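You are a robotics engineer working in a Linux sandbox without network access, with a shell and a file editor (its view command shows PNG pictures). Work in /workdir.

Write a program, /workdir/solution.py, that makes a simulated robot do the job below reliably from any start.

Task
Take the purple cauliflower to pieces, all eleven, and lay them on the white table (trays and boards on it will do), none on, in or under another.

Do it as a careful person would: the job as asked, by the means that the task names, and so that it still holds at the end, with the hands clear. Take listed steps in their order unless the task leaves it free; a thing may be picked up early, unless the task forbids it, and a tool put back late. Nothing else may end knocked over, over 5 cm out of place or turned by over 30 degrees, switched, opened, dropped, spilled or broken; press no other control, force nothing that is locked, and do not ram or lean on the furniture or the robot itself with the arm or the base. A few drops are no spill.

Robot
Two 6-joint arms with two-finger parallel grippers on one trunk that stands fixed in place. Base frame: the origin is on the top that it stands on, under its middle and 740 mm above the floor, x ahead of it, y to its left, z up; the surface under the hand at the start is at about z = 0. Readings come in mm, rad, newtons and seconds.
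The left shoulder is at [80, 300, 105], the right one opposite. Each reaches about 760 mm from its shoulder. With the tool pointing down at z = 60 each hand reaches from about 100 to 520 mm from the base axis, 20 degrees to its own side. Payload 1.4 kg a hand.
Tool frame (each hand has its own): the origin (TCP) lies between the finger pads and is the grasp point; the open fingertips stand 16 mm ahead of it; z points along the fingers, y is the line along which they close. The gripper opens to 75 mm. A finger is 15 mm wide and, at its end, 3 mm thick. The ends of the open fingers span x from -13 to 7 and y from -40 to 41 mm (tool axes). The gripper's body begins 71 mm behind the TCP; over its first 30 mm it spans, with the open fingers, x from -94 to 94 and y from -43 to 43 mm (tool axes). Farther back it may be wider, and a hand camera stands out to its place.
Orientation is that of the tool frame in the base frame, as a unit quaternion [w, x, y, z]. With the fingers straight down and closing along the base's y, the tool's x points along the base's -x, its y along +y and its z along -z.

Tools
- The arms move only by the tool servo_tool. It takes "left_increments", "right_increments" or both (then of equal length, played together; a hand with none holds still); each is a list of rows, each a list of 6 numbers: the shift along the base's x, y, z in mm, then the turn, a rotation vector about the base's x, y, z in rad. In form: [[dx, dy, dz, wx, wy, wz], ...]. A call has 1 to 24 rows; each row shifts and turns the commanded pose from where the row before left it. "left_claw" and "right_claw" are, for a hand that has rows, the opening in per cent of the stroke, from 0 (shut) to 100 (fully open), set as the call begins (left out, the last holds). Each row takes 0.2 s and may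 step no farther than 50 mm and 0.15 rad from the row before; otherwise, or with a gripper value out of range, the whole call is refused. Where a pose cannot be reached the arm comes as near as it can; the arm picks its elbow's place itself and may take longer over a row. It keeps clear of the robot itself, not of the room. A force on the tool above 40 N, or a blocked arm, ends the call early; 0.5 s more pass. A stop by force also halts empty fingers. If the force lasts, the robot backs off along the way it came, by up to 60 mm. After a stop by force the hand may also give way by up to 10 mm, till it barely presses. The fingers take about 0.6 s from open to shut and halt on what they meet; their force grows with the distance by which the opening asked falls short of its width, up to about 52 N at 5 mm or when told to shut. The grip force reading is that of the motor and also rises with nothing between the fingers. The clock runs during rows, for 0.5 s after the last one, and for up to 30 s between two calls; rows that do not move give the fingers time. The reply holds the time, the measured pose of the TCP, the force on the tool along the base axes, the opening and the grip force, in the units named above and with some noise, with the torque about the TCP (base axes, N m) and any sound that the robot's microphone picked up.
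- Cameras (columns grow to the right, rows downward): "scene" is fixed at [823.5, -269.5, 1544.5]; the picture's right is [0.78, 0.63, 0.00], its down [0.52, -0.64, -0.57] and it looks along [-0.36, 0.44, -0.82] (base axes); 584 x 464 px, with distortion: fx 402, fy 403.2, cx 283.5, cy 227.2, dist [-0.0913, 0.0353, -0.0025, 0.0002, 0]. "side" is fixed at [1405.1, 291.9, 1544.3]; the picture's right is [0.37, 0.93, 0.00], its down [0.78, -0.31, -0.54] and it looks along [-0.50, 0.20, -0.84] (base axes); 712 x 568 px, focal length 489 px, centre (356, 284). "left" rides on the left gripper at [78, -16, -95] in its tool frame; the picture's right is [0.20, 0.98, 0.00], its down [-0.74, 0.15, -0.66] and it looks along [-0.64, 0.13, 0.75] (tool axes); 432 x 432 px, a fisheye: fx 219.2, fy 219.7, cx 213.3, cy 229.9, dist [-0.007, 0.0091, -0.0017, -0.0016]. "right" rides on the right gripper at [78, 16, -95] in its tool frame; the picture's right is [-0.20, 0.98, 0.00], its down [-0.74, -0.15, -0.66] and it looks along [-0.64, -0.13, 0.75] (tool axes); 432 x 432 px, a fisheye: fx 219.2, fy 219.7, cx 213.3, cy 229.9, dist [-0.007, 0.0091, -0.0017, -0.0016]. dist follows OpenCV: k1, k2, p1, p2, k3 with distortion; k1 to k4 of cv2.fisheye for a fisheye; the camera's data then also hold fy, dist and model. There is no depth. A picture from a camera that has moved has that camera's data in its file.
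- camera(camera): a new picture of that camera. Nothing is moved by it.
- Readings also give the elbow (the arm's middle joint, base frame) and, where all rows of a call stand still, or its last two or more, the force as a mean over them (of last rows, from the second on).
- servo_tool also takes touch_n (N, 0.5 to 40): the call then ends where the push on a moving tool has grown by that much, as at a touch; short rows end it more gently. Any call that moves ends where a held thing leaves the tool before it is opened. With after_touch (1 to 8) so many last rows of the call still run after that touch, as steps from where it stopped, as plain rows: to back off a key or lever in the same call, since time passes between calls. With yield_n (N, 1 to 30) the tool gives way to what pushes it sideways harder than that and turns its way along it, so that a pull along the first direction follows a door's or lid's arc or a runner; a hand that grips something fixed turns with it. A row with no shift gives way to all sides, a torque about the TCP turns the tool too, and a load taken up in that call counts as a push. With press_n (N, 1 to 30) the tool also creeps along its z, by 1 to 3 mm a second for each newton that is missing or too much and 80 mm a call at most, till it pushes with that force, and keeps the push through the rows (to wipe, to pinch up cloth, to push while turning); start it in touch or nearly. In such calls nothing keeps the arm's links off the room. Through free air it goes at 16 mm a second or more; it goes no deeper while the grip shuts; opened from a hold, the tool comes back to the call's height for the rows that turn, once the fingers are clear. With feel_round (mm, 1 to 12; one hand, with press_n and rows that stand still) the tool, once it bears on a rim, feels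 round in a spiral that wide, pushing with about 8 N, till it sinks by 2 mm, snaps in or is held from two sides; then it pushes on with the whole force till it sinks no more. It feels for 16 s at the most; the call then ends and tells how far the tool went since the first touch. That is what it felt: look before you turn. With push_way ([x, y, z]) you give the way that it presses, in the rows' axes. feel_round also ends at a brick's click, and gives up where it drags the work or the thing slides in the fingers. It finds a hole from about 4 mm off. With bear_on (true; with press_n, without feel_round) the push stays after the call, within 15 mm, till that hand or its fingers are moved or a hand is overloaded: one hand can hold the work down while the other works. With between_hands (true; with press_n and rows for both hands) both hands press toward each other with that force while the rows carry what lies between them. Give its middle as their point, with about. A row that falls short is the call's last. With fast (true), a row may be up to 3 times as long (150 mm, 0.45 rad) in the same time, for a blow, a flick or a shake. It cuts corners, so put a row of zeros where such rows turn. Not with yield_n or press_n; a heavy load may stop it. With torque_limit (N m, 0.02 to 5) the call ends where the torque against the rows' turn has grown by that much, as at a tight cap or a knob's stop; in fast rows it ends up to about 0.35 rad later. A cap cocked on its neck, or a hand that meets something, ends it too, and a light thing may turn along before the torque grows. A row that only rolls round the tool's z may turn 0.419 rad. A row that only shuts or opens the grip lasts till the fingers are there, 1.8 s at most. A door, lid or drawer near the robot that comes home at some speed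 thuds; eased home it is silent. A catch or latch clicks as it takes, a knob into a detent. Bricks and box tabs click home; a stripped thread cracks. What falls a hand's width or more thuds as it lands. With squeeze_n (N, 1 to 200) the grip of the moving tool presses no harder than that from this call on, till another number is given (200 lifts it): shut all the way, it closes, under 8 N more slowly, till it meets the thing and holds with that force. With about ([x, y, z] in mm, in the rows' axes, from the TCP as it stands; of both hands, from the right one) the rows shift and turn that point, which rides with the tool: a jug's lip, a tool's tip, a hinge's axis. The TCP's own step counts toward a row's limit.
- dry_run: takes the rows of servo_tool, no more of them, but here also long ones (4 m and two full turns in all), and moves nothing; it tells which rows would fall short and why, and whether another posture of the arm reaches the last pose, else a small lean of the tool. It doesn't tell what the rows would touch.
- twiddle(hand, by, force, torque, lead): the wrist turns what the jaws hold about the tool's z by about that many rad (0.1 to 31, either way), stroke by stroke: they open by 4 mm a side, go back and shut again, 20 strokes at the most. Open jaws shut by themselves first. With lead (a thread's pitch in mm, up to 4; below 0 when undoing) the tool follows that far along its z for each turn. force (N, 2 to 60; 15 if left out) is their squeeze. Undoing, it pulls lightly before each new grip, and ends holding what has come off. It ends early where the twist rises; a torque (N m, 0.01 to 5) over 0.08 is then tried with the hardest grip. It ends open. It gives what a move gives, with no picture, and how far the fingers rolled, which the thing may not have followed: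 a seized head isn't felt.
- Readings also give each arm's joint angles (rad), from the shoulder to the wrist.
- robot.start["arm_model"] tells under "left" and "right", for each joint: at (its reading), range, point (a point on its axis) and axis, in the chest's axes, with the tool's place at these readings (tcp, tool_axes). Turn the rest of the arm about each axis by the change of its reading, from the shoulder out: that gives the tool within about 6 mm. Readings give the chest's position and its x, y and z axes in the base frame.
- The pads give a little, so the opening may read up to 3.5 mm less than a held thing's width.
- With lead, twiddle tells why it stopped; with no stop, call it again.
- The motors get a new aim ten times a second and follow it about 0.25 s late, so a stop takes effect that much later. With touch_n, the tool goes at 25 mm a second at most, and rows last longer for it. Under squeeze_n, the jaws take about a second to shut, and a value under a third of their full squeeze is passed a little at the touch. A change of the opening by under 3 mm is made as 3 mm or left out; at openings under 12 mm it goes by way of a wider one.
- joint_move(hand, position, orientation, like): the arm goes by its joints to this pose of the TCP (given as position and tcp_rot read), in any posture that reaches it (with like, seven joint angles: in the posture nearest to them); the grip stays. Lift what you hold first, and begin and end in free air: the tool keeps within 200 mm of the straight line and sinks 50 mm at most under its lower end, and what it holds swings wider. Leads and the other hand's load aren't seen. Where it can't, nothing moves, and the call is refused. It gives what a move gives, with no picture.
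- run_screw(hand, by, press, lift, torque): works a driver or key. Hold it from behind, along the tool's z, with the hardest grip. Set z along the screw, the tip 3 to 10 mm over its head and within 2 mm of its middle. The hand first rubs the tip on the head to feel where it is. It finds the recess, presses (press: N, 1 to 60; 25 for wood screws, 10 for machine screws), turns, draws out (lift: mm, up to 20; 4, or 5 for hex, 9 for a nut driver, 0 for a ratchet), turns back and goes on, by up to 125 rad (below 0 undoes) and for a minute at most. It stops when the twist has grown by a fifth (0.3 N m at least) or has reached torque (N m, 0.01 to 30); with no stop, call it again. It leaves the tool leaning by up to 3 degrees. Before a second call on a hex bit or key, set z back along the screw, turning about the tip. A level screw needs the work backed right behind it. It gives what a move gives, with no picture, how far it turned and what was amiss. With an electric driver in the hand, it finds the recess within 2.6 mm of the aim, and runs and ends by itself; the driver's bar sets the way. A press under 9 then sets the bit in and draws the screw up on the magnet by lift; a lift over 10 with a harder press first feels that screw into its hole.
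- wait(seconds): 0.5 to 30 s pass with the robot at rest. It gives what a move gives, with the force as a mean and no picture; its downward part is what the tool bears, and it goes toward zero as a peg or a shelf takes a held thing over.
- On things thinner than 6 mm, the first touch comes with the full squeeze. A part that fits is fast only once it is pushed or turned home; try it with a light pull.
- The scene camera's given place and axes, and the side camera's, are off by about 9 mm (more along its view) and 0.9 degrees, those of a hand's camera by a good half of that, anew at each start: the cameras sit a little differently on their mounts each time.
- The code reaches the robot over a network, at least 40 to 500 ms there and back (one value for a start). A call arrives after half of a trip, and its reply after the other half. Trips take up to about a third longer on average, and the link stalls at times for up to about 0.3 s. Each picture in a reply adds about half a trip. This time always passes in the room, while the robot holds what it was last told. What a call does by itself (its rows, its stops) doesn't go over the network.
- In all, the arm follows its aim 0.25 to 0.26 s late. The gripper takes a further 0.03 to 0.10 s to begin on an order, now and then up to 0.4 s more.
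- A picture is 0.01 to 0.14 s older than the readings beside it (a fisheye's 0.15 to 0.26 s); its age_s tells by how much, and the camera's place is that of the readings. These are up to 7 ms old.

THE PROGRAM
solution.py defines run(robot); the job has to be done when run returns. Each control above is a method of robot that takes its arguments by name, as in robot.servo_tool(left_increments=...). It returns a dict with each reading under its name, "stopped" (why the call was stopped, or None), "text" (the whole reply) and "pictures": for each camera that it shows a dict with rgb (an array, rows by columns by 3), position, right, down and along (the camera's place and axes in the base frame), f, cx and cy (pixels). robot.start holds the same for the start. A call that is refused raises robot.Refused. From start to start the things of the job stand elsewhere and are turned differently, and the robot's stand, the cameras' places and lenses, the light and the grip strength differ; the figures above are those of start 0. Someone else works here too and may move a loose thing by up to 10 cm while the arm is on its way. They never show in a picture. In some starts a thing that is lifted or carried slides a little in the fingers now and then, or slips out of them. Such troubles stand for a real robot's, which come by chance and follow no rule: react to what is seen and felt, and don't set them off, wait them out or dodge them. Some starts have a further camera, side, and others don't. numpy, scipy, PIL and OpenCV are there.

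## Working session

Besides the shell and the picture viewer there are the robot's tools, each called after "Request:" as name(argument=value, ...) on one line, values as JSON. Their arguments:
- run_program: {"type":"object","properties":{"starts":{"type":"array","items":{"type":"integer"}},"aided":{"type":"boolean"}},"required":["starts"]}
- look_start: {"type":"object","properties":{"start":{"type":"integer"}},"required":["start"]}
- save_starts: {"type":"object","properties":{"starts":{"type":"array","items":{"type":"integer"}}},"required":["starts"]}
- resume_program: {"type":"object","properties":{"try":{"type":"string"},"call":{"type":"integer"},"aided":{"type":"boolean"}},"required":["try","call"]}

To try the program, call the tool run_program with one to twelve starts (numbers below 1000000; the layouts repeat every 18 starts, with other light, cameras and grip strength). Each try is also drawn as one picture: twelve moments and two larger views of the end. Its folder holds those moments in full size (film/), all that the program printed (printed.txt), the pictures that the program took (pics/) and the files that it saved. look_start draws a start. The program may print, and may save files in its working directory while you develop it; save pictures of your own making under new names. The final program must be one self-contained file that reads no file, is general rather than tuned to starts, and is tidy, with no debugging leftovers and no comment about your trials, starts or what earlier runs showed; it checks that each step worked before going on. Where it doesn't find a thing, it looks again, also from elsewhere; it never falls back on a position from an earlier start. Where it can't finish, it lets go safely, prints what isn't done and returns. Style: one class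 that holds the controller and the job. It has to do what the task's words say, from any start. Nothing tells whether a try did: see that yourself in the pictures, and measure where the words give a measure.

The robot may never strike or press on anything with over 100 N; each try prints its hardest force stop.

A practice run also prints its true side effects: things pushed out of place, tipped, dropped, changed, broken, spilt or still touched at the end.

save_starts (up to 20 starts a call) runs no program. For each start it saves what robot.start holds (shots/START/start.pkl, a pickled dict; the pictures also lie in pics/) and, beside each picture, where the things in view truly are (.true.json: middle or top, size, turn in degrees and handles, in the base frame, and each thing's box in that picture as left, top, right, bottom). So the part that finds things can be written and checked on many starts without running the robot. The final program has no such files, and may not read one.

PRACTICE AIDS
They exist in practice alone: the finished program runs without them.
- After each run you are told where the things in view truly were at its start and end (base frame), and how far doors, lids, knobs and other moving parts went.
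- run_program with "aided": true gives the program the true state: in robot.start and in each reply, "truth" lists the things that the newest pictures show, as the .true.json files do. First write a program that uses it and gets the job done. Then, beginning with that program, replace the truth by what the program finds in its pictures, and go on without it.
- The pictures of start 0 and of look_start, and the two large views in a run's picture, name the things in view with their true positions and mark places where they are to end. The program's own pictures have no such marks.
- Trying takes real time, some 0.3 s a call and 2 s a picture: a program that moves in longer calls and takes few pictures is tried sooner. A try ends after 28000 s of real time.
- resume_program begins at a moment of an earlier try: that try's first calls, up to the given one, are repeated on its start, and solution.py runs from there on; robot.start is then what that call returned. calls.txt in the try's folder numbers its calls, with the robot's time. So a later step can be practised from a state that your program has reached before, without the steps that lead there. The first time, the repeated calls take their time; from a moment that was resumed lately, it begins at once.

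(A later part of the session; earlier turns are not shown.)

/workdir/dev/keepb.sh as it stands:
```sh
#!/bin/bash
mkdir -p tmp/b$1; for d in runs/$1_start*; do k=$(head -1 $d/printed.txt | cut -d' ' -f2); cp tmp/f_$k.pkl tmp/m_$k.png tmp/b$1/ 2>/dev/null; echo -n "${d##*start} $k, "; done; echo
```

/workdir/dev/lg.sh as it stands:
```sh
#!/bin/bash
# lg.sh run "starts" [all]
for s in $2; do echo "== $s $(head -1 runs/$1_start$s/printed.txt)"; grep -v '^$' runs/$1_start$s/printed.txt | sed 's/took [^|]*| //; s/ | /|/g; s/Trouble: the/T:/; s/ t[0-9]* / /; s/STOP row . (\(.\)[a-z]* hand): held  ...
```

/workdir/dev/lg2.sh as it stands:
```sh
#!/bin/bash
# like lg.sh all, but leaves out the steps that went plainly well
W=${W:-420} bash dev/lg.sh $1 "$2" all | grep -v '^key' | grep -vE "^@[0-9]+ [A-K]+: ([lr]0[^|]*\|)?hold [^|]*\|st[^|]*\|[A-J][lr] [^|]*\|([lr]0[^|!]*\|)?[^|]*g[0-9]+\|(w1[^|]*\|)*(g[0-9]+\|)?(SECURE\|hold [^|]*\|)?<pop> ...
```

Request:
run_program(starts=[78,79,80,81,82,83,84,85,86,87,88,89])

```text
start 78: the program ran to its end; ended at 753 s after 373 calls; force stops 0; side effects: none; picture: runs/147_start78/film.png
truly, at the start (base frame, mm): white table top [345.0, -31.0, 0.0], turned 90.0 degrees; purple cauliflower middle [203.0, 1.0, 31.0], turned 100.0 degrees; purple floret middle [192.0, 62.0, 30.0], turned 100.0 degrees; purple floret middle [195.0, 51.0, 55.0], turned 100.0 degrees; purple floret middle [218.0, 54.0, 33.0], turned 100.0 degrees; purple floret middle [199.0, 25.0, 71.0], turned 100.0 degrees; purple floret middle [222.0, 33.0, 56.0], turned 100.0 degrees; purple floret middle [237.0, 32.0, 32.0], turned 100.0 degrees; purple floret middle [210.0, 0.0, 67.0], turned 100.0 degrees; purple floret middle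 [237.0, 6.0, 38.0], turned 100.0 degrees; purple floret middle [209.0, -18.0, 55.0], turned 100.0 degrees; purple floret middle [228.0, -14.0, 35.0], turned 100.0 degrees; yellow parts board middle [217.0, 24.0, 6.0], turned -80.0 degrees
truly, at the end (base frame, mm): white table top [345.0, -31.0, 0.0], turned 90.0 degrees; purple cauliflower middle [437.0, 246.0, 9.0], turned -9.0 degrees; purple floret middle [318.0, -209.0, 14.0], turned 101.0 degrees; purple floret middle [352.0, -29.0, 26.0], turned -149.0 degrees; purple floret middle [333.0, 153.0, 14.0], turned 157.0 degrees; purple floret middle [290.0, -129.0, 16.0], turned -156.0 degrees; purple floret middle [426.0, -77.0, 12.0], turned -2.0 degrees; purple floret middle [411.0, -240.0, 20.0], turned -69.0 degrees; purple floret middle [539.0, -111.0, 13.0], turned -66.0 degrees; purple floret middle [524.0, -216.0, 14.0], turned 145.0 degrees; purple floret middle [419.0, -126.0, 20.0], turned 34.0 degrees; yellow parts board middle [217.0, 24.0, 6.0], turned -80.0 degrees
truly, parts that move: window handle turns from 0 (shut) to 90 (open) degrees: 0 at the start, 0 to 0 on the way, 0 at the end

start 79: the program ran to its end; ended at 867 s after 402 calls; force stops 0; side effects: none; picture: runs/147_start79/film.png
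truly, at the start (base frame, mm): white table top [345.0, 19.0, 0.0], turned 90.0 degrees; purple cauliflower middle [177.0, 43.0, 31.0], turned 83.0 degrees; purple floret middle [185.0, 94.0, 55.0], turned 83.0 degrees; purple floret middle [208.0, 90.0, 33.0], turned 83.0 degrees; purple floret middle [181.0, 68.0, 71.0], turned 83.0 degrees; purple floret middle [205.0, 69.0, 56.0], turned 83.0 degrees; purple floret middle [220.0, 63.0, 32.0], turned 83.0 degrees; purple floret middle [185.0, 40.0, 67.0], turned 83.0 degrees; purple floret middle [211.0, 38.0, 38.0], turned 83.0 degrees; purple floret middle [178.0, 23.0, 55.0], turned 83.0 degrees; purple floret middle [197.0, 21.0, 35.0], turned 83.0 degrees; yellow parts board middle [198.0, 62.0, 6.0], turned -97.0 degrees
truly, at the end (base frame, mm): white table top [345.0, 19.0, 0.0], turned 90.0 degrees; purple cauliflower middle [454.0, 248.0, 9.0], turned -3.0 degrees; purple floret middle [280.0, -104.0, 22.0], turned -180.0 degrees; purple floret middle [337.0, -229.0, 14.0], turned 109.0 degrees; purple floret middle [373.0, -7.0, 26.0], turned -145.0 degrees; purple floret middle [313.0, 230.0, 14.0], turned 174.0 degrees; purple floret middle [404.0, -131.0, 16.0], turned -102.0 degrees; purple floret middle [491.0, -55.0, 13.0], turned -157.0 degrees; purple floret middle [434.0, -240.0, 20.0], turned -75.0 degrees; purple floret middle [139.0, -107.0, 13.0], turned 2.0 degrees; purple floret middle [521.0, -227.0, 14.0], turned 150.0 degrees; purple floret middle [606.0, -111.0, 8.0], turned -145.0 degrees; yellow parts board middle [198.0, 62.0, 6.0], turned -97.0 degrees
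truly, parts that move: window handle turns from 0 (shut) to 90 (open) degrees: 0 at the start, 0 to 0 on the way, 0 at the end

start 80: the program ran to its end; ended at 796 s after 349 calls; force stops 0; side effects: floret p5 is still touched; picture: runs/147_start80/film.png
truly, at the start (base frame, mm): white table top [345.0, -131.0, 0.0], turned 90.0 degrees; purple cauliflower middle [199.0, -155.0, 31.0], turned 91.0 degrees; purple floret middle [198.0, -93.0, 30.0], turned 91.0 degrees; purple floret middle [199.0, -104.0, 55.0], turned 91.0 degrees; purple floret middle [222.0, -104.0, 33.0], turned 91.0 degrees; purple floret middle [199.0, -130.0, 71.0], turned 91.0 degrees; purple floret middle [223.0, -126.0, 56.0], turned 91.0 degrees; purple floret middle [238.0, -129.0, 32.0], turned 91.0 degrees; purple floret middle [207.0, -157.0, 67.0], turned 91.0 degrees; purple floret middle [233.0, -155.0, 38.0], turned 91.0 degrees; purple floret middle [203.0, -174.0, 55.0], turned 91.0 degrees; purple floret middle [222.0, -174.0, 35.0], turned 91.0 degrees; yellow parts board middle [217.0, -134.0, 6.0], turned -89.0 degrees; crank knob middle [305.0, -350.0, -222.0], turned 90.0 degrees; green hopper middle [395.0, -240.0, -220.0], turned -90.0 degrees; crank nut middle [400.0, -365.0, -234.0], turned 90.0 degrees
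truly, at the end (base frame, mm): white table top [345.0, -131.0, 0.0], turned 90.0 degrees; purple cauliflower middle [300.0, 44.0, 81.0], turned 170.0 degrees; purple floret middle [253.0, 53.0, 120.0], turned 170.0 degrees; purple floret middle [503.0, 123.0, 15.0], turned -74.0 degrees; purple floret middle [273.0, 72.0, 120.0], turned 170.0 degrees; purple floret middle [469.0, 272.0, 13.0], turned -98.0 degrees; purple floret middle [301.0, 60.0, 123.0], turned 170.0 degrees; purple floret middle [328.0, 100.0, 13.0], turned 42.0 degrees; purple floret middle [346.0, 234.0, 20.0], turned -99.0 degrees; purple floret middle [280.0, 143.0, 13.0], turned 87.0 degrees; purple floret middle [403.0, 131.0, 21.0], turned 58.0 degrees; purple floret middle [567.0, 266.0, 20.0], turned 11.0 degrees; yellow parts board middle [217.0, -134.0, 6.0], turned -89.0 degrees; grinding ring middle [310.0, 95.0, -231.0], turned -90.0 degrees; feed paddle middle [310.0, 15.0, -231.0], turned -90.0 degrees; blue parts board middle [305.0, 15.0, -231.0], turned -90.0 degrees

start 81: the program ran to its end; ended at 1185 s after 583 calls; force stops 0; side effects: none; picture: runs/147_start81/film.png
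truly, at the start (base frame, mm): white table top [345.0, -31.0, 0.0], turned 90.0 degrees; purple cauliflower middle [183.0, -66.0, 31.0], turned 92.0 degrees; purple floret middle [181.0, -4.0, 30.0], turned 92.0 degrees; purple floret middle [183.0, -15.0, 55.0], turned 92.0 degrees; purple floret middle [183.0, -41.0, 71.0], turned 92.0 degrees; purple floret middle [191.0, -68.0, 67.0], turned 92.0 degrees; purple floret middle [187.0, -86.0, 55.0], turned 92.0 degrees; yellow parts board middle [200.0, -45.0, 6.0], turned -88.0 degrees; crank knob middle [305.0, -250.0, -222.0], turned 90.0 degrees; grinding ring middle [310.0, 195.0, -231.0], turned -90.0 degrees; green hopper middle [395.0, -140.0, -220.0], turned -90.0 degrees; blue parts board middle [305.0, -165.0, -244.0], turned -90.0 degrees; bearing wheel middle [220.0, 195.0, -233.0], turned -90.0 degrees; blue parts board middle [305.0, 115.0, -231.0], turned -90.0 degrees; hopper lid middle [305.0, -85.0, -229.0], turned -90.0 degrees; crank middle [210.0, -166.0, -228.0], turned -90.0 degrees
truly, at the end (base frame, mm): white table top [345.0, -31.0, 0.0], turned 90.0 degrees; purple cauliflower middle [350.0, 192.0, 9.0], turned -28.0 degrees; purple floret middle [254.0, -66.0, 34.0], turned -170.0 degrees; purple floret middle [418.0, -243.0, 27.0], turned -67.0 degrees; purple floret middle [331.0, 4.0, 26.0], turned -145.0 degrees; purple floret middle [472.0, 256.0, 14.0], turned 175.0 degrees; purple floret middle [433.0, -47.0, 28.0], turned -90.0 degrees; purple floret middle [559.0, -59.0, 27.0], turned 23.0 degrees; purple floret middle [517.0, -288.0, 14.0], turned 117.0 degrees; purple floret middle [356.0, -151.0, 13.0], turned -35.0 degrees; purple floret middle [500.0, -162.0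, 21.0], turned -79.0 degrees; purple floret middle [321.0, -233.0, 20.0], turned 32.0 degrees; yellow parts board middle [200.0, -45.0, 6.0], turned -88.0 degrees

start 82: the program ran to its end; ended at 769 s after 376 calls; force stops 0; side effects: none; picture: runs/147_start82/film.png
truly, at the start (base frame, mm): white table top [345.0, -31.0, 0.0], turned 90.0 degrees; purple cauliflower middle [195.0, -7.0, 31.0], turned 92.0 degrees; purple floret middle [195.0, 43.0, 55.0], turned 92.0 degrees; purple floret middle [217.0, 43.0, 33.0], turned 92.0 degrees; purple floret middle [195.0, 17.0, 71.0], turned 92.0 degrees; purple floret middle [218.0, 22.0, 56.0], turned 92.0 degrees; purple floret middle [234.0, 18.0, 32.0], turned 92.0 degrees; purple floret middle [202.0, -9.0, 67.0], turned 92.0 degrees; purple floret middle [229.0, -7.0, 38.0], turned 92.0 degrees; purple floret middle [199.0, -27.0, 55.0], turned 92.0 degrees; purple floret middle [218.0, -26.0, 35.0], turned 92.0 degrees; yellow parts board middle [212.0, 14.0, 6.0], turned -88.0 degrees
truly, at the end (base frame, mm): white table top [345.0, -31.0, 0.0], turned 90.0 degrees; purple cauliflower middle [404.0, 212.0, 9.0], turned -22.0 degrees; purple floret middle [524.0, -54.0, 22.0], turned 167.0 degrees; purple floret middle [313.0, -227.0, 14.0], turned 136.0 degrees; purple floret middle [223.0, -24.0, 38.0], turned -132.0 degrees; purple floret middle [293.0, 167.0, 27.0], turned 146.0 degrees; purple floret middle [239.0, -146.0, 28.0], turned -85.0 degrees; purple floret middle [417.0, -33.0, 13.0], turned -148.0 degrees; purple floret middle [446.0, -232.0, 20.0], turned -72.0 degrees; purple floret middle [341.0, -147.0, 13.0], turned -39.0 degrees; purple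 floret middle [566.0, -211.0, 14.0], turned -70.0 degrees; purple floret middle [470.0, -128.0, 20.0], turned 31.0 degrees; yellow parts board middle [212.0, 14.0, 6.0], turned -88.0 degrees

start 83: the program ran to its end; ended at 960 s after 444 calls; force stops 0; side effects: none; picture: runs/147_start83/film.png
truly, at the start (base frame, mm): white table top [345.0, 19.0, 0.0], turned 90.0 degrees; purple cauliflower middle [183.0, 55.0, 31.0], turned 78.0 degrees; purple floret middle [196.0, 104.0, 55.0], turned 78.0 degrees; purple floret middle [218.0, 98.0, 33.0], turned 78.0 degrees; purple floret middle [189.0, 79.0, 71.0], turned 78.0 degrees; purple floret middle [213.0, 77.0, 56.0], turned 78.0 degrees; purple floret middle [227.0, 70.0, 32.0], turned 78.0 degrees; purple floret middle [190.0, 51.0, 67.0], turned 78.0 degrees; purple floret middle [217.0, 46.0, 38.0], turned 78.0 degrees; purple floret middle [182.0, 35.0, 55.0], turned 78.0 degrees; purple floret middle [201.0, 31.0, 35.0], turned 78.0 degrees; yellow parts board middle [206.0, 71.0, 6.0], turned -102.0 degrees
truly, at the end (base frame, mm): white table top [345.0, 19.0, 0.0], turned 90.0 degrees; purple cauliflower middle [436.0, 190.0, 9.0], turned -22.0 degrees; purple floret middle [196.0, -112.0, 22.0], turned -173.0 degrees; purple floret middle [369.0, -203.0, 14.0], turned 110.0 degrees; purple floret middle [340.0, -20.0, 26.0], turned -144.0 degrees; purple floret middle [301.0, 218.0, 27.0], turned 155.0 degrees; purple floret middle [262.0, -240.0, 16.0], turned -148.0 degrees; purple floret middle [491.0, -40.0, 13.0], turned -153.0 degrees; purple floret middle [480.0, -252.0, 20.0], turned -83.0 degrees; purple floret middle [387.0, -122.0, 13.0],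 turned -36.0 degrees; purple floret middle [502.0, -153.0, 14.0], turned -68.0 degrees; purple floret middle [304.0, -150.0, 20.0], turned 40.0 degrees; yellow parts board middle [205.0, 71.0, 6.0], turned -102.0 degrees

start 84: the program ran to its end; ended at 849 s after 379 calls; force stops 0; side effects: floret p6 is still touched; picture: runs/147_start84/film.png
truly, at the start (base frame, mm): white table top [331.0, 45.0, 0.0], turned -180.0 degrees; purple cauliflower middle [360.0, -97.0, 31.0], turned -171.0 degrees; purple floret middle [299.0, -107.0, 30.0], turned -171.0 degrees; purple floret middle [310.0, -104.0, 55.0], turned -171.0 degrees; purple floret middle [335.0, -101.0, 71.0], turned -171.0 degrees; purple floret middle [328.0, -78.0, 56.0], turned -171.0 degrees; purple floret middle [330.0, -62.0, 32.0], turned -171.0 degrees; purple floret middle [361.0, -90.0, 67.0], turned -171.0 degrees; purple floret middle [356.0, -63.0, 38.0], turned -171.0 degrees; purple floret middle [379.0, -91.0, 55.0], turned -171.0 degrees; purple floret middle [376.0, -72.0, 35.0], turned -171.0 degrees; yellow parts board middle [337.0, -83.0, 6.0], turned 9.0 degrees
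truly, at the end (base frame, mm): white table top [331.0, 45.0, 0.0], turned -180.0 degrees; purple cauliflower middle [375.0, -10.0, 141.0], turned -94.0 degrees; purple floret middle [369.0, -64.0, 110.0], turned -94.0 degrees; purple floret middle [377.0, -252.0, 26.0], turned -69.0 degrees; purple floret middle [361.0, -64.0, 137.0], turned -94.0 degrees; purple floret middle [467.0, -244.0, 14.0], turned -178.0 degrees; purple floret middle [172.0, -116.0, 28.0], turned -62.0 degrees; purple floret middle [355.0, -48.0, 160.0], turned -94.0 degrees; purple floret middle [558.0, -182.0, 20.0], turned -67.0 degrees; purple floret middle [492.0, -142.0, 16.0], turned -127.0 degrees; purple floret middle [413.0, -120.0, 33.0], turned -73.0 degrees; purple floret middle [298.0, -137.0, 32.0], turned 49.0 degrees; yellow parts board middle [337.0, -83.0, 6.0], turned 9.0 degrees

start 85: the program ran to its end; ended at 771 s after 375 calls; force stops 0; side effects: none; picture: runs/147_start85/film.png
truly, at the start (base frame, mm): white table top [345.0, -31.0, 0.0], turned 90.0 degrees; purple cauliflower middle [201.0, 0.0, 31.0], turned 98.0 degrees; purple floret middle [192.0, 62.0, 30.0], turned 98.0 degrees; purple floret middle [195.0, 51.0, 55.0], turned 98.0 degrees; purple floret middle [218.0, 53.0, 33.0], turned 98.0 degrees; purple floret middle [198.0, 25.0, 71.0], turned 98.0 degrees; purple floret middle [236.0, 30.0, 32.0], turned 98.0 degrees; purple floret middle [208.0, -1.0, 67.0], turned 98.0 degrees; purple floret middle [235.0, 4.0, 38.0], turned 98.0 degrees; purple floret middle [207.0, -19.0, 55.0], turned 98.0 degrees; purple floret middle [225.0, -16.0, 35.0], turned 98.0 degrees; yellow parts board middle [216.0, 23.0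, 6.0], turned -82.0 degrees; bearing wheel middle [220.0, 195.0, -233.0], turned -90.0 degrees; blue parts board middle [305.0, -165.0, -244.0], turned -90.0 degrees; blue parts board middle [305.0, 115.0, -231.0], turned -90.0 degrees; crank middle [210.0, -166.0, -228.0], turned -90.0 degrees
truly, at the end (base frame, mm): white table top [345.0, -31.0, 0.0], turned 90.0 degrees; purple cauliflower middle [428.0, 244.0, 9.0], turned -18.0 degrees; purple floret middle [236.0, -46.0, 34.0], turned -165.0 degrees; purple floret middle [412.0, -218.0, 21.0], turned -57.0 degrees; purple floret middle [350.0, -42.0, 26.0], turned -144.0 degrees; purple floret middle [355.0, 145.0, 14.0], turned 168.0 degrees; purple floret middle [553.0, -114.0, 16.0], turned -103.0 degrees; purple floret middle [499.0, -27.0, 13.0], turned -153.0 degrees; purple floret middle [477.0, -244.0, 20.0], turned -75.0 degrees; purple floret middle [439.0, -140.0, 16.0], turned 158.0 degrees; purple floret middle [596.0, -257.0, 21.0], turned -95.0 degrees; purple floret middle [298.0, -156.0, 20.0], turned 43.0 degrees; yellow parts board middle [216.0, 23.0, 6.0], turned -82.0 degrees
truly, parts that move: window handle turns from 0 (shut) to 90 (open) degrees: 0 at the start, 0 to 0 on the way, 0 at the end

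start 86: the program ran to its end; ended at 853 s after 418 calls; force stops 0; side effects: none; picture: runs/147_start86/film.png
truly, at the start (base frame, mm): white table top [345.0, -31.0, 0.0], turned 90.0 degrees; purple cauliflower middle [201.0, -46.0, 31.0], turned 95.0 degrees; purple floret middle [196.0, 16.0, 30.0], turned 95.0 degrees; purple floret middle [198.0, 5.0, 55.0], turned 95.0 degrees; purple floret middle [221.0, 6.0, 33.0], turned 95.0 degrees; purple floret middle [199.0, -21.0, 71.0], turned 95.0 degrees; purple floret middle [223.0, -15.0, 56.0], turned 95.0 degrees; purple floret middle [238.0, -18.0, 32.0], turned 95.0 degrees; purple floret middle [209.0, -47.0, 67.0], turned 95.0 degrees; purple floret middle [235.0, -44.0, 38.0], turned 95.0 degrees; purple floret middle [206.0, -65.0, 55.0], turned 95.0 degrees; yellow parts board middle [217.0, -23.0, 6.0], turned -85.0 degrees; crank knob middle [305.0, -250.0, -222.0], turned 90.0 degrees; grinding ring middle [310.0, 195.0, -231.0], turned -90.0 degrees; blue parts board middle [305.0, -165.0, -244.0], turned -90.0 degrees; bearing wheel middle [220.0, 195.0, -233.0], turned -90.0 degrees
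truly, at the end (base frame, mm): white table top [345.0, -31.0, 0.0], turned 90.0 degrees; purple cauliflower middle [313.0, 225.0, 9.0], turned -24.0 degrees; purple floret middle [464.0, -44.0, 22.0], turned 168.0 degrees; purple floret middle [379.0, -207.0, 27.0], turned -62.0 degrees; purple floret middle [151.0, -48.0, 38.0], turned -129.0 degrees; purple floret middle [453.0, 260.0, 14.0], turned -174.0 degrees; purple floret middle [269.0, -88.0, 28.0], turned -84.0 degrees; purple floret middle [576.0, -256.0, 27.0], turned 1.0 degrees; purple floret middle [458.0, -280.0, 14.0], turned 110.0 degrees; purple floret middle [209.0, -212.0, 13.0], turned -81.0 degrees; purple floret middle [473.0, -138.0, 14.0], turned 159.0 degrees; purple floret middle [406.0, -86.0, 8.0], turned -130.0 degrees; yellow parts board middle [217.0, -24.0, 6.0], turned -85.0 degrees

start 87: the program ran to its end; ended at 1381 s after 653 calls; force stops 0; side effects: none; picture: runs/147_start87/film.png
truly, at the start (base frame, mm): white table top [345.0, -81.0, 0.0], turned 90.0 degrees; purple cauliflower middle [194.0, -41.0, 31.0], turned 95.0 degrees; purple floret middle [190.0, 21.0, 30.0], turned 95.0 degrees; purple floret middle [192.0, 10.0, 55.0], turned 95.0 degrees; purple floret middle [215.0, 11.0, 33.0], turned 95.0 degrees; purple floret middle [193.0, -16.0, 71.0], turned 95.0 degrees; purple floret middle [217.0, -10.0, 56.0], turned 95.0 degrees; purple floret middle [202.0, -42.0, 67.0], turned 95.0 degrees; purple floret middle [199.0, -60.0, 55.0], turned 95.0 degrees; yellow parts board middle [211.0, -19.0, 6.0], turned -85.0 degrees; crank knob middle [305.0, -300.0, -222.0], turned 90.0 degrees; green hopper middle [395.0, -190.0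, -220.0], turned -90.0 degrees; grinding ring middle [310.0, 145.0, -231.0], turned -90.0 degrees; blue parts board middle [305.0, -215.0, -244.0], turned -90.0 degrees; hopper lid middle [305.0, -135.0, -229.0], turned -90.0 degrees; crank middle [210.0, -216.0, -228.0], turned -90.0 degrees
truly, at the end (base frame, mm): white table top [345.0, -81.0, 0.0], turned 90.0 degrees; purple cauliflower middle [309.0, 240.0, 9.0], turned -23.0 degrees; purple floret middle [179.0, 71.0, 34.0], turned -152.0 degrees; purple floret middle [323.0, -257.0, 15.0], turned -126.0 degrees; purple floret middle [384.0, -27.0, 26.0], turned -151.0 degrees; purple floret middle [473.0, 251.0, 27.0], turned 164.0 degrees; purple floret middle [496.0, -123.0, 16.0], turned -96.0 degrees; purple floret middle [284.0, -181.0, 12.0], turned 161.0 degrees; purple floret middle [453.0, -240.0, 20.0], turned -78.0 degrees; purple floret middle [380.0, -148.0, 13.0], turned -40.0 degrees; purple floret middle [562.0, -250.0, 14.0], turned -75.0 degrees; yellow parts board middle [211.0, -19.0, 6.0], turned -85.0 degrees

start 88: the program ran to its end; ended at 906 s after 413 calls; force stops 0; side effects: none; picture: runs/147_start88/film.png
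truly, at the start (base frame, mm): white table top [345.0, -31.0, 0.0], turned 90.0 degrees; purple cauliflower middle [199.0, 7.0, 31.0], turned 107.0 degrees; purple floret middle [180.0, 66.0, 30.0], turned 107.0 degrees; purple floret middle [185.0, 56.0, 55.0], turned 107.0 degrees; purple floret middle [207.0, 62.0, 33.0], turned 107.0 degrees; purple floret middle [192.0, 31.0, 71.0], turned 107.0 degrees; purple floret middle [214.0, 42.0, 56.0], turned 107.0 degrees; purple floret middle [206.0, 7.0, 67.0], turned 107.0 degrees; purple floret middle [232.0, 16.0, 38.0], turned 107.0 degrees; purple floret middle [207.0, -11.0, 55.0], turned 107.0 degrees; purple floret middle [225.0, -5.0, 35.0], turned 107.0 degrees; yellow parts board middle [210.0, 32.0, 6.0], turned -73.0 degrees; blue parts board middle [305.0, -165.0, -244.0], turned -90.0 degrees; bearing wheel middle [220.0, 195.0, -233.0], turned -90.0 degrees; blue parts board middle [305.0, 115.0, -231.0], turned -90.0 degrees; crank middle [210.0, -166.0, -228.0], turned -90.0 degrees
truly, at the end (base frame, mm): white table top [345.0, -31.0, 0.0], turned 90.0 degrees; purple cauliflower middle [442.0, 150.0, 9.0], turned -30.0 degrees; purple floret middle [174.0, -40.0, 34.0], turned -162.0 degrees; purple floret middle [377.0, -228.0, 27.0], turned -69.0 degrees; purple floret middle [572.0, -240.0, 26.0], turned 177.0 degrees; purple floret middle [355.0, 83.0, 14.0], turned 151.0 degrees; purple floret middle [228.0, -134.0, 16.0], turned -84.0 degrees; purple floret middle [415.0, -9.0, 13.0], turned -146.0 degrees; purple floret middle [470.0, -272.0, 20.0], turned -78.0 degrees; purple floret middle [237.0, -231.0, 13.0], turned -56.0 degrees; purple floret middle [500.0, -165.0, 14.0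], turned -57.0 degrees; purple floret middle [418.0, -110.0, 8.0], turned -131.0 degrees; yellow parts board middle [210.0, 32.0, 6.0], turned -73.0 degrees
truly, parts that move: window handle turns from 0 (shut) to 90 (open) degrees: 0 at the start, 0 to 0 on the way, 0 at the end

start 89: the program ran to its end; ended at 887 s after 407 calls; force stops 0; side effects: none; picture: runs/147_start89/film.png
truly, at the start (base frame, mm): white table top [345.0, 69.0, 0.0], turned 90.0 degrees; purple cauliflower middle [187.0, -8.0, 31.0], turned 104.0 degrees; purple floret middle [171.0, 52.0, 30.0], turned 104.0 degrees; purple floret middle [176.0, 42.0, 55.0], turned 104.0 degrees; purple floret middle [198.0, 46.0, 33.0], turned 104.0 degrees; purple floret middle [181.0, 16.0, 71.0], turned 104.0 degrees; purple floret middle [203.0, 26.0, 56.0], turned 104.0 degrees; purple floret middle [219.0, 26.0, 32.0], turned 104.0 degrees; purple floret middle [195.0, -8.0, 67.0], turned 104.0 degrees; purple floret middle [220.0, -1.0, 38.0], turned 104.0 degrees; purple floret middle [195.0, -26.0, 55.0], turned 104.0 degrees; purple floret middle [213.0, -21.0, 35.0], turned 104.0 degrees; yellow parts board middle [199.0, 17.0, 6.0], turned -76.0 degrees; vinegar cruet middle [275.0, -690.0, 46.0], turned 90.0 degrees
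truly, at the end (base frame, mm): white table top [345.0, 69.0, 0.0], turned 90.0 degrees; purple cauliflower middle [368.0, 195.0, 9.0], turned -25.0 degrees; purple floret middle [193.0, -59.0, 34.0], turned -163.0 degrees; purple floret middle [351.0, -248.0, 27.0], turned -65.0 degrees; purple floret middle [310.0, -111.0, 26.0], turned -161.0 degrees; purple floret middle [346.0, 89.0, 12.0], turned -165.0 degrees; purple floret middle [249.0, -213.0, 16.0], turned -98.0 degrees; purple floret middle [467.0, -78.0, 13.0], turned -156.0 degrees; purple floret middle [446.0, -261.0, 20.0], turned -77.0 degrees; purple floret middle [503.0, -129.0, 13.0], turned -41.0 degrees; purple floret middle [536.0, -225.0, 14.0], turned 142.0 degrees; purple floret middle [430.0, -161.0, 20.0], turned 31.0 degrees; yellow parts board middle [199.0, 17.0, 6.0], turned -76.0 degrees
truly, parts that move: window handle turns from 0 (shut) to 90 (open) degrees: 0 at the start, 0 to 0 on the way, 0 at the end
```

```bash
cd /workdir; bash dev/keepb.sh 147; W=520 bash dev/lg2.sh 147 "78 79 80 81 82 83 84 85 86 87 88 89"
```

```text
78 d6526, 79 d7191, 80 d1969, 81 d5433, 82 d8131, 83 d6507, 84 d824, 85 d5863, 86 d5451, 87 d4473, 88 d5867, 89 d9855, 
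== 78 key d6526
@263 ACFK: hold 0.56 -4,1,1 -7,-1,0° g35.9|st11 322,49,219 up0.5|Fr f1.8 s1|r0.43 4,-7,-1 3° |24,-49,5/24,-49,37 g28|g25|LEFTr|<pop, thud>|+F21 (19:19) g0,36|T: floret slipped out of the fingers
@294 ACFK: INSPECT|hold 0.59 -2,1,1 -8,-1,1° g35.9|st1 324,5,89 up1.0|CENSUS ACK|0.75|
@366 K: new 349,186|lay 456,251|
END @373 cpu66 K
== 79 key d7191
@75 ABCEFGHIJK: hold 0.80 0,-3,0 -1,0,0° g36.8|st6 444,32,116 up0.4|Gr f0.0 s1|-15,-15,62/11,-15,69 g24|g21|BLOCKEDl|<pop>|+F21 (19:16) g21,37|lay 429,-249|
@169 ACEFHJK: hold 0.83 -2,-2,0 -3,-1,-2° g36.4|st20 531,37,255 up0.6|Jr f9.3 s-1|-19,-36,4/-19,-35,45 g37|g34|SECURE|HOLD 0.64 13,-3,-6 1,0,0° g37.4|hold 0.62 3,-3,-4 1,2,-2° g37.4|<pop>|+F20 (17:23) g34,37|new 481,-214|lay 568,-134|
@254 ACEFK: l0.41!|HOLD 0.41 1,-2,-1 0,2,-2° g36.4|st7 287,57,230 up0.9|Er f0.4 s1|5,-47,39/35,-25,46 g34|g30|SECURE|hold 0.67 2,-1,-1 -4,0,1° g36.4|<pop>|+F19 (17:19) g30,36|lay 404,-139|
@394 K: new 570,-63|lay 453,257|
END @402 cpu67 K
== 80 key d1969
@8 ABCDEFGHIJK: TURN|Dl f1.8 s1 c1|23,-35,72/20,-1,79 g32|yaw170|
@27 ABCDEFGHIJK: Dl f0.4 s-1 c2|23,-35,71/20,1,79 g34|w10 22,-29,67 g34|w12 21,-25,64 g34|w12 20,-21,62 g34|<pop>|w13 21,-18,56 g33|l0.62 -5,16,-27 1° |lay 476,258|
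@76 ABCEFGHIJK: st1 312,-6,106 up1.0|Kr f0.0 s-1|17,-16,-2/16,-16,40 g38|g37|hold 0.80 0,1,1 1,0,0° g36.9|
@223 ACEFHK: hold 0.80 -1,0,0 4,-1,-2° g36.3|st12 391,-78,196 up-0.3|Hl f1.9 s-1|-6,-43,-2/-6,-43,52 g51|<pop>|g39|<thud>|<pop>|+F23 (21:20) g38,36|lay 282,156|
@255 ACEFK: INSPECT|hold 0.60 -3,-2,1 8,-5,-4° g36.0|st1 333,5,84 up0.9|CENSUS ACEK|0.71|
@261 ACEK: hold 0.76 -2,-1,-1 7,-5,-3° g36.0|st6 247,-5,148 up0.4|El f0.0 s1|6,-47,40/35,-25,47 g34|g30|LEFTr|+F23 (21:21) g26,0|T: core slipped out of the fingers
@289 ACEK: l0.16!|l0.09!|st3 342,0,99 up0.5|Kr f0.0 s-1|r0.39!|T: head is not where it was
@299 ACEK: l0.22!|l0.00!|st3 342,7,99 up0.6|Kr f0.0 s-1|r0.37!|T: head is not where it was
@309 ACEK: l0.17!|l0.17!|st3 345,7,96 up0.6|Kr f0.0 s-1|r0.42!|T: head is not where it was
@319 ACEK: l0.17!|l0.12!|st3 339,6,94 up0.6|Kr f0.0 s-1|r0.42!|T: head is not where it was
@329 ACEK: l0.14!|l0.12!|st3 334,-2,94 up0.6|Kr f0.0 s-1|r0.43 55,-2,2 3° |T: head is not as it was
@339 ACEK: l0.15!|l0.12!|st3 335,-8,96 up0.7|Kr f0.0 s-1|r0.42!|T: head is not where it was
@349 ACEK: 
END @349 cpu81 ACEK
== 81 key d5433
@228 ACEFK: hold 0.58 3,-2,-4 -2,2,-1° g35.2|st7 261,55,224 up0.9|Er f0.4 s1|5,-49,38/33,-28,44 g33|g31|-(25:26) g30,35|T: floret does not come off
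@260 ACEFK: INSPECT|l0.68 -3,2,5 9° |HOLD 0.68 1,1,-3 -11,2,-2° g34.6|st1 310,12,88 up0.9|0.62|
@299 ACFK: l0.83 -1,-1,7 13° |HOLD 0.83 -2,4,-8 -26,1,1° g32.0|st10 347,56,183 up0.6|Fr f3.5 s-1|15,-47,2/15,-47,34 g29|g28|SECURE|Trouble: a pose is out of reach
@324 ACFK: st4 226,44,306 up0.7|Kl f0.0 s1|l0.75 4,-4,-6 1° |-7,-13,4/-5,-14,40 g32|T: grip is too shallow
@349 ACFK: r0.00!|r0.68 0,-9,0 18° |st3 297,32,267 up0.8|st3 297,32,267 up0.8|Kl f0.0 s1|l0.50 -6,-2,-2 4° |l0.41!|14,-18,0/14,-18,39 g36|g36|HOLD 0.49 6,0,-6 -4,6,-4° g35.5|SECURE|HOLD 0.49 -6,1,-1 -4,-2,2° g34.9|HOLD 0.49 -10,-3,1 6,-4,-3° g33.6|
@401 ACFK: INSPECT|l0.48 2,8,7 15° |HOLD 0.48 -7,3,4 -8,0,0° g33.6|st1 304,5,78 up0.9|0.61|
@409 ACFK: l0.76 2,-5,-5 4° |hold 0.76 -7,-1,-1 -4,-3,0° g33.3|st11 274,39,234 up0.9|Fr f3.5 s-1|r0.41!|17,-47,1/17,-47,33 g30|g28|SECURE|HOLD 0.66 -3,-1,-2 -5,0,-1° g33.6|Trouble: a pose is out of reach
@473 ACFK: INSPECT|hold 0.70 2,-2,0 0,3,-3° g34.6|st1 322,13,83 up0.9|0.59|
@576 K: lay 339,205|
END @583 cpu105 K
== 82 key d8131
@35 ABCEFGHIJK: Gr f0.0 s-1 c0|r0.68 6,25,5 1° |-14,-13,67/12,-13,74 g24|g22|r0.53 3,-4,-3 3° |
@368 K: lay 410,225|
END @376 cpu61 K
== 83 key d6507
@118 ABCEFHIJK: hold 0.77 -2,-2,0 -2,-7,-2° g36.6|st6 360,83,106 up0.3|Br f0.0 s-1|69,-13,42/47,-15,68 g31|<pop>|w12 55,-5,34 g31|<snap>|g27|<pop>|+F14 (8:10) g27,37|lay 380,-226|
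@144 ACEFHIJK: hold 0.78 -3,-1,0 -3,-7,-3° g36.6|st11 388,29,150 up0.5|Ir f0.0 s1|-31,-17,23/-2,-17,37 g30|g25|LEFTr|+F21 (19:18) g0,36|T: floret slipped out of the fingers
@174 ACEFHIJK: INSPECT|hold 0.73 -3,-1,1 -6,-6,-2° g36.3|st1 325,3,81 up0.9|0.60|
@180 ACEFHIJK: hold 0.67 -3,0,2 -5,-6,-3° g36.3|st11 398,34,145 up0.5|Ir f0.0 s1|-35,-21,21/-1,-20,37 g34|g24|LEFTr|+F21 (19:16) g0,36|T: floret slipped out of the fingers
@212 ACEFHIJK: INSPECT|hold 0.75 -2,0,1 -5,-4,-4° g36.3|st1 322,12,84 up0.9|0.64|
@437 K: new 476,-84|lay 445,206|
END @444 cpu77 K
== 84 key d824
@37 ABCEFGHIJK: Sr f7.5 s-1 c12|-41,4,2/-41,-23,2 g24|g23|r0.20 1,0,1 1° |
@268 ACFK: l0.38!|HOLD 0.38 -3,-1,2 2,0,-1° g34.6|st11 309,34,256 up0.5|Fr f1.8 s1|23,-48,-4/23,-48,40 g40|g40|SECURE|l0.27!|l0.33!|l0.25!|HOLD 0.25 0,-1,-1 0,0,0° g0.0|l0.27!|l0.25!|l0.33!|HOLD 0.33 -4,9,2 -1,0,-1° g0.0|T: hold on the core is not sound
@309 ACFK: r0.26!|r0.24!|st2 322,41,198 up0.4|Kl f0.0 s1|T: head is not as it was
@319 ACFK: r0.27!|r0.26!|st2 352,25,200 up0.4|Kl f0.0 s1|l0.42 63,-15,-10 13° |T: head is not as it was
@329 ACFK: r0.26!|r0.22!|st2 339,35,204 up0.4|Kl f0.0 s1|l0.43 57,-14,0 21° |T: head is not as it was
@339 ACFK: r0.28!|r0.19!|st2 333,28,205 up0.4|Kl f0.0 s1|l0.38!|T: head is not where it was
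@349 ACFK: r0.23!|r0.26!|st2 339,20,198 up0.4|Kl f0.0 s1|l0.29!|T: head is not where it was
@359 ACFK: r0.28!|r0.25!|st2 338,18,195 up0.3|Kl f0.0 s1|l0.39!|T: head is not where it was
@369 ACFK: r0.28!|r0.29!|st2 341,22,204 up0.4|Kl f0.0 s1|l0.39!|T: head is not where it was
@379 ACFK: 
END @379 cpu84 ACFK
== 85 key d5863
@161 ACEFHJK: hold 0.57 0,-1,-2 -2,2,-1° g36.7|st20 481,-88,247 up0.7|Jr f9.3 s-1|-20,-33,9/-21,-33,47 g35|g34|SECURE|HOLD 0.69 5,-2,2 -1,0,1° g37.1|hold 0.63 4,-2,-3 1,0,0° g37.1|<pop>|+F20 (17:19) g33,37|lay 276,-163|
@367 K: lay 414,256|
END @375 cpu64 K
== 86 key d5451
@243 ACEFK: hold 0.52 -1,1,2 -6,3,2° g36.5|st7 348,107,104 up0.5|Er f0.0 s1|3,-47,40/32,-25,47 g34|g30|-(25:23) g30,35|T: floret does not come off
@278 ACEFK: INSPECT|hold 0.77 0,1,-2 -9,5,0° g35.6|st1 309,26,77 up0.9|0.63|
@411 K: lay 325,239|
END @418 cpu67 K
== 87 key d4473
@137 ACEFHIJK: hold 0.89 -4,-1,-1 -2,-8,-2° g36.7|st9 388,0,144 up0.5|Ir f0.0 s1|r0.63 0,-4,6 2° |-34,-18,25/-4,-18,40 g31|g24|LEFTr|+F21 (19:18) g0,36|T: floret slipped out of the fingers
@166 ACEFHIJK: INSPECT|hold 0.78 -2,-1,0 -5,-3,-4° g35.9|st1 323,7,81 up0.9|0.59|
@271 ACEFK: hold 0.51 5,-2,-3 -2,3,-1° g36.7|st7 363,86,116 up0.4|Er f0.4 s1|5,-48,41/33,-27,47 g32|g31|LEFTr|+F21 (19:19) g0,34|T: floret slipped out of the fingers
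@301 ACEFK: INSPECT|l0.88 -5,0,11 25° |HOLD 0.88 -1,2,-9 -26,-1,8° g33.8|st1 322,17,83 up0.9|0.63|
@306 ACEFK: HOLD 0.74 -1,3,-8 -24,-2,6° g33.8|st7 397,48,109 up0.4|Er f0.0 s1|3,-48,40/32,-26,47 g34|g31|SECURE|l0.95 3,-5,-6 13° |HOLD 0.95 2,0,-14 -16,-1,2° g35.4|Trouble: a pose is out of reach
@361 ACEFK: INSPECT|hold 0.83 2,-2,1 -1,0,0° g36.7|st1 319,9,87 up0.9|0.65|
@368 ACEFK: hold 0.85 3,-2,0 -2,0,-1° g36.7|st8 338,75,192 up0.6|Er f0.0 s1|2,-49,40/32,-26,47 g35|g31|SECURE|hold 0.80 0,-2,-4 -2,0,0° g36.9|LEFTl|<thud>|+F21 (19:18) g0,0|T: floret slipped out of the fingers
@406 ACEFK: new 420,-199 571,-194|new 546,-208|new 523,-116 477,-173|id r 523,-116,30 True 0.61 446,-104,-2 yaw-73 up -0.01,-1.00,0.02|
@415 ACEFK: Sr f7.5 s1 c9|-36,-2,0/-36,-2,26 g24|g23|r0.00 1,-2,1 5° |
@432 ACEFK: st127 107,-4,337 up-0.6|Kl f0.0 s1|l0.62 6,-3,-2 1° |15,-20,-2/19,-18,39 g38|g37|hold 0.47 -1,0,2 -1,2,-5° g37.2|
@457 ACEFK: INSPECT|l0.41!|HOLD 0.41 -1,0,2 -1,2,-5° g37.2|st1 322,9,86 up0.8|0.64|
@495 ACFK: l0.86 -6,0,14 30° |HOLD 0.86 -5,3,-11 -28,-6,4° g32.2|st9 297,23,203 up0.6|Fr f3.5 s-1|17,-47,3/17,-47,37 g31|g29|SECURE|Trouble: a pose is out of reach
@538 ACFK: INSPECT|hold 0.52 3,-1,-2 -6,1,1° g35.9|st1 324,10,88 up1.0|0.70|
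@645 K: lay 316,252|
END @653 cpu129 K
== 88 key d5867
@8 ABCDEFGHIJK: Dl f0.0 s1 c0|25,-36,70/22,-1,77 g32|w10 21,-32,67 g35|w12 12,-27,65 g35|w12 2,-23,64 g35|w13 -12,-18,63 g35|w14 -28,-15,63 g35|<pop>|w16 -40,-11,58 g35|<snap>|l0.62 -6,9,-3 4° |T: topmost floret is still fast
<pop>|
@42 ABCDEFGHIJK: new 223,-46|id l 223,-46,30 True 0.61 187,-69,13 yaw97 up 0.00,0.00,1.00|
@47 ABCDEFGHIJK: Dl f0.4 s1 c1|23,-36,70/19,0,78 g34|w10 16,-29,62 g34|l0.52 -15,4,-32 2° |lay 352,81|
@67 ABCEFGHIJK: Gr f0.4 s-1 c1|r0.41!|-15,-14,70/11,-15,76 g23|g21|r0.45 1,0,1 3° |
@104 ABCEFGHIJK: INSPECT|hold 0.67 1,-2,0 -2,-1,-1° g36.9|st1 327,3,77 up0.9|0.65|
@201 ACEFHJK: hold 0.73 1,-1,-1 -4,0,-2° g36.4|st21 372,170,260 up0.8|Jr f11.4 s-1|-21,-34,6/-22,-34,44 g35|g33|SECURE|HOLD 0.55 -6,-2,-1 2,0,-1° g35.1|HOLD 0.60 1,-2,-7 -1,1,1° g37.2|<pop>|+F22 (20:24) g33,37|lay 396,-116|
@405 K: new 489,-103|lay 447,181|
END @413 cpu72 K
== 89 key d9855
@8 ABCDEFGHIJK: Dl f0.4 s1 c0|24,-35,70/21,-1,77 g32|w10 16,-34,67 g34|w12 3,-31,66 g34|w12 -10,-29,65 g35|w13 -23,-29,65 g35|w14 -37,-29,63 g35|<pop>|<snap>|w16 -48,-25,58 g36|l0.45 -7,7,-2 4° |T: topmost floret is still fast
<pop>|
@42 ABCDEFGHIJK: new 238,-53|id l 238,-53,30 True 0.69 200,-80,14 yaw99 up -0.01,0.01,1.00|
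@47 ABCDEFGHIJK: Dl f0.4 s1 c1|22,-35,71/19,0,78 g33|w10 13,-26,67 g33|l0.49 -5,18,-48 3° |lay 353,81|
@69 ABCEFGHIJK: Gr f0.4 s-1 c1|r0.42!|-13,-13,69/11,-13,76 g22|g20|r0.00 3,-4,2 2° |
@108 ABCEFGHIJK: INSPECT|hold 0.71 1,-2,0 -1,0,-1° g37.0|st1 317,2,80 up0.9|0.67|
@401 K: lay 381,211|
END @407 cpu69 K
```

```bash
cd /workdir && for r in 137 147; do for d in runs/${r}_start*; do s=${d##*start}; W=330 bash dev/lg.sh $r $s all | grep -E '\|E[lr] f' | sed "s/^@[0-9]* /$s /; s/|new [^|]*//; s/|lay [^|]*//" ; done; done | cut -c1-230
```

```text
66 ACEFK: hold 0.50 2,-1,-1 6,1,-3° g35.9|st4 250,-42,140 up0.3|El f0.0 s1|4,-45,43/33,-22,50 g35|g30|<pop>|+F21 (19:16) g30,35|
67 ACEFK: HOLD 0.55 0,1,-6 -18,22,1° g33.2|st6 432,22,93 up0.4|Er f0.0 s1|3,-47,42/32,-24,49 g35|g30|SECURE|LEFTl|l0.71 0,-13,-12 27° |HOLD 0.71 -18,-23,-15 -35,2,27° g0.0|HOLD 0.71 -32,-10,-28 -35,6,36° g0.0|T: hold on the core i
68 ACEFK: HOLD 0.67 2,1,1 -9,20,-1° g35.3|st6 438,29,103 up0.3|Er f0.0 s1|5,-46,42/35,-23,49 g35|g30|SECURE|HOLD 0.80 8,-3,-3 -1,0,-2° g37.1|hold 0.84 1,-2,-3 -1,0,0° g36.8|<pop>|+F19 (17:18) g30,37|
71 ACEFK: hold 0.70 4,-1,-1 -7,7,1° g36.1|st6 462,24,110 up0.4|Er f0.0 s1|3,-46,40/33,-23,48 g36|g30|<pop>|+F25 (29:27) g30,35|
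73 ACEFK: HOLD 0.64 3,2,-3 -19,12,2° g34.6|st6 438,33,91 up0.4|Er f0.0 s1|4,-48,41/34,-25,48 g35|g30|SECURE|l0.74 -7,1,1 1° |hold 0.74 1,-3,-4 2,1,-1° g37.6|<pop>|+F21 (19:20) g30,37|
74 ACEFK: hold 0.56 1,-1,-1 -4,-2,-4° g34.3|st7 311,32,214 up0.7|Er f0.0 s1|5,-45,39/35,-22,47 g35|g30|SECURE|HOLD 0.58 -1,-1,1 -3,0,0° g34.3|HOLD 0.60 0,-2,-3 -4,1,0° g33.8|<pop>|+F14 (8:6) g30,34|
75 ACEFK: hold 0.72 -2,-1,-4 -6,-7,-2° g35.9|st6 216,42,225 up0.8|Er f0.4 s1|5,-48,40/34,-27,47 g33|g30|SECURE|HOLD 0.57 5,-2,-4 0,2,0° g36.0|hold 0.49 -2,0,1 -3,-1,-2° g35.2|<pop>|+F14 (8:7) g30,35|
76 ACEFK: l0.59 4,-4,-2 3° |hold 0.59 2,0,-1 -12,13,1° g33.8|st6 425,22,108 up0.3|Er f0.0 s1|5,-46,41/34,-25,48 g33|g30|SECURE|hold 0.93 0,-3,-4 -2,-1,-1° g35.3|<pop>|+F26 (24:19) g30,35|
77 ACEFK: hold 0.52 6,2,-5 -16,6,4° g35.3|st6 431,1,119 up0.3|Er f0.0 s1|4,-46,42/33,-24,49 g34|g30|<pop>|+F17 (14:12) g30,35|
78 ACEFK: hold 0.56 -2,0,1 -1,1,-1° g36.3|st7 338,52,196 up0.6|Er f0.0 s1|6,-46,41/35,-24,48 g34|g30|<pop>|+F23 (21:21) g30,36|
79 ACEFK: l0.41!|HOLD 0.41 1,-2,-1 0,2,-2° g36.4|st7 287,57,230 up0.9|Er f0.4 s1|5,-47,39/35,-25,46 g34|g30|SECURE|hold 0.67 2,-1,-1 -4,0,1° g36.4|<pop>|+F19 (17:19) g30,36|
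80 ACEK: hold 0.76 -2,-1,-1 7,-5,-3° g36.0|st6 247,-5,148 up0.4|El f0.0 s1|6,-47,40/35,-25,47 g34|g30|LEFTr|+F23 (21:21) g26,0|T: core slipped out of the fingers
81 ACEFK: hold 0.58 3,-2,-4 -2,2,-1° g35.2|st7 261,55,224 up0.9|Er f0.4 s1|5,-49,38/33,-28,44 g33|g31|-(25:26) g30,35|T: floret does not come off
81 ACEFK: hold 0.64 0,1,-4 -13,2,-1° g34.6|st7 345,104,102 up0.5|Er f0.0 s1|6,-47,40/35,-26,47 g33|g30|<pop>|+F26 (23:23) g29,32|
82 ACEFK: hold 0.57 2,-1,-1 -3,2,0° g36.4|st7 328,60,190 up0.6|Er f0.0 s1|2,-46,39/31,-25,46 g33|g30|<pop>|+F21 (19:19) g30,36|
83 ACEFK: hold 0.51 2,-1,-3 -5,2,1° g36.3|st7 371,105,116 up0.4|Er f0.0 s1|5,-47,40/35,-25,48 g35|g31|<pop>|+F17 (14:14) g31,36|
84 ACEFK: hold 0.55 -3,-1,2 2,0,-1° g36.4|st7 317,90,168 up0.6|Er f0.0 s1|4,-46,42/34,-23,49 g35|g31|<pop>|+F25 (29:26) g31,35|
85 ACEFK: hold 0.51 4,-1,-4 -3,2,0° g36.7|st7 387,64,118 up0.3|Er f0.4 s1|5,-49,39/33,-28,45 g32|g30|<pop>|+F14 (8:8) g30,37|
86 ACEFK: hold 0.52 -1,1,2 -6,3,2° g36.5|st7 348,107,104 up0.5|Er f0.0 s1|3,-47,40/32,-25,47 g34|g30|-(25:23) g30,35|T: floret does not come off
86 ACEFK: hold 0.69 -1,1,0 -8,5,0° g35.6|st7 404,32,107 up0.4|Er f0.4 s1|4,-49,41/34,-27,48 g35|g30|<pop>|+F21 (19:19) g30,36|
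87 ACEFK: hold 0.51 5,-2,-3 -2,3,-1° g36.7|st7 363,86,116 up0.4|Er f0.4 s1|5,-48,41/33,-27,47 g32|g31|LEFTr|+F21 (19:19) g0,34|T: floret slipped out of the fingers
87 ACEFK: HOLD 0.74 -1,3,-8 -24,-2,6° g33.8|st7 397,48,109 up0.4|Er f0.0 s1|3,-48,40/32,-26,47 g34|g31|SECURE|l0.95 3,-5,-6 13° |HOLD 0.95 2,0,-14 -16,-1,2° g35.4|Trouble: a pose is out of reach
87 ACEFK: hold 0.85 3,-2,0 -2,0,-1° g36.7|st8 338,75,192 up0.6|Er f0.0 s1|2,-49,40/32,-26,47 g35|g31|SECURE|hold 0.80 0,-2,-4 -2,0,0° g36.9|LEFTl|<thud>|+F21 (19:18) g0,0|T: floret slipped out of the fingers
87 ACEFK: hold 0.81 3,-2,-2 -1,2,-7° g36.9|st8 393,74,126 up0.4|Er f1.8 s1|6,-49,39/34,-28,46 g33|g30|<pop>|+F28 (26:26) g26,32|
88 ACEFK: hold 0.52 -1,0,-3 -3,1,0° g36.7|st7 274,71,228 up0.9|Er f0.4 s1|6,-48,39/34,-27,46 g33|g31|<pop>|+F21 (19:19) g31,37|
89 ACEFK: hold 0.55 -3,0,3 -1,1,-1° g36.3|st7 270,64,217 up0.9|Er f0.4 s1|7,-48,40/36,-26,47 g34|g31|<pop>|+F14 (8:6) g31,36|
```

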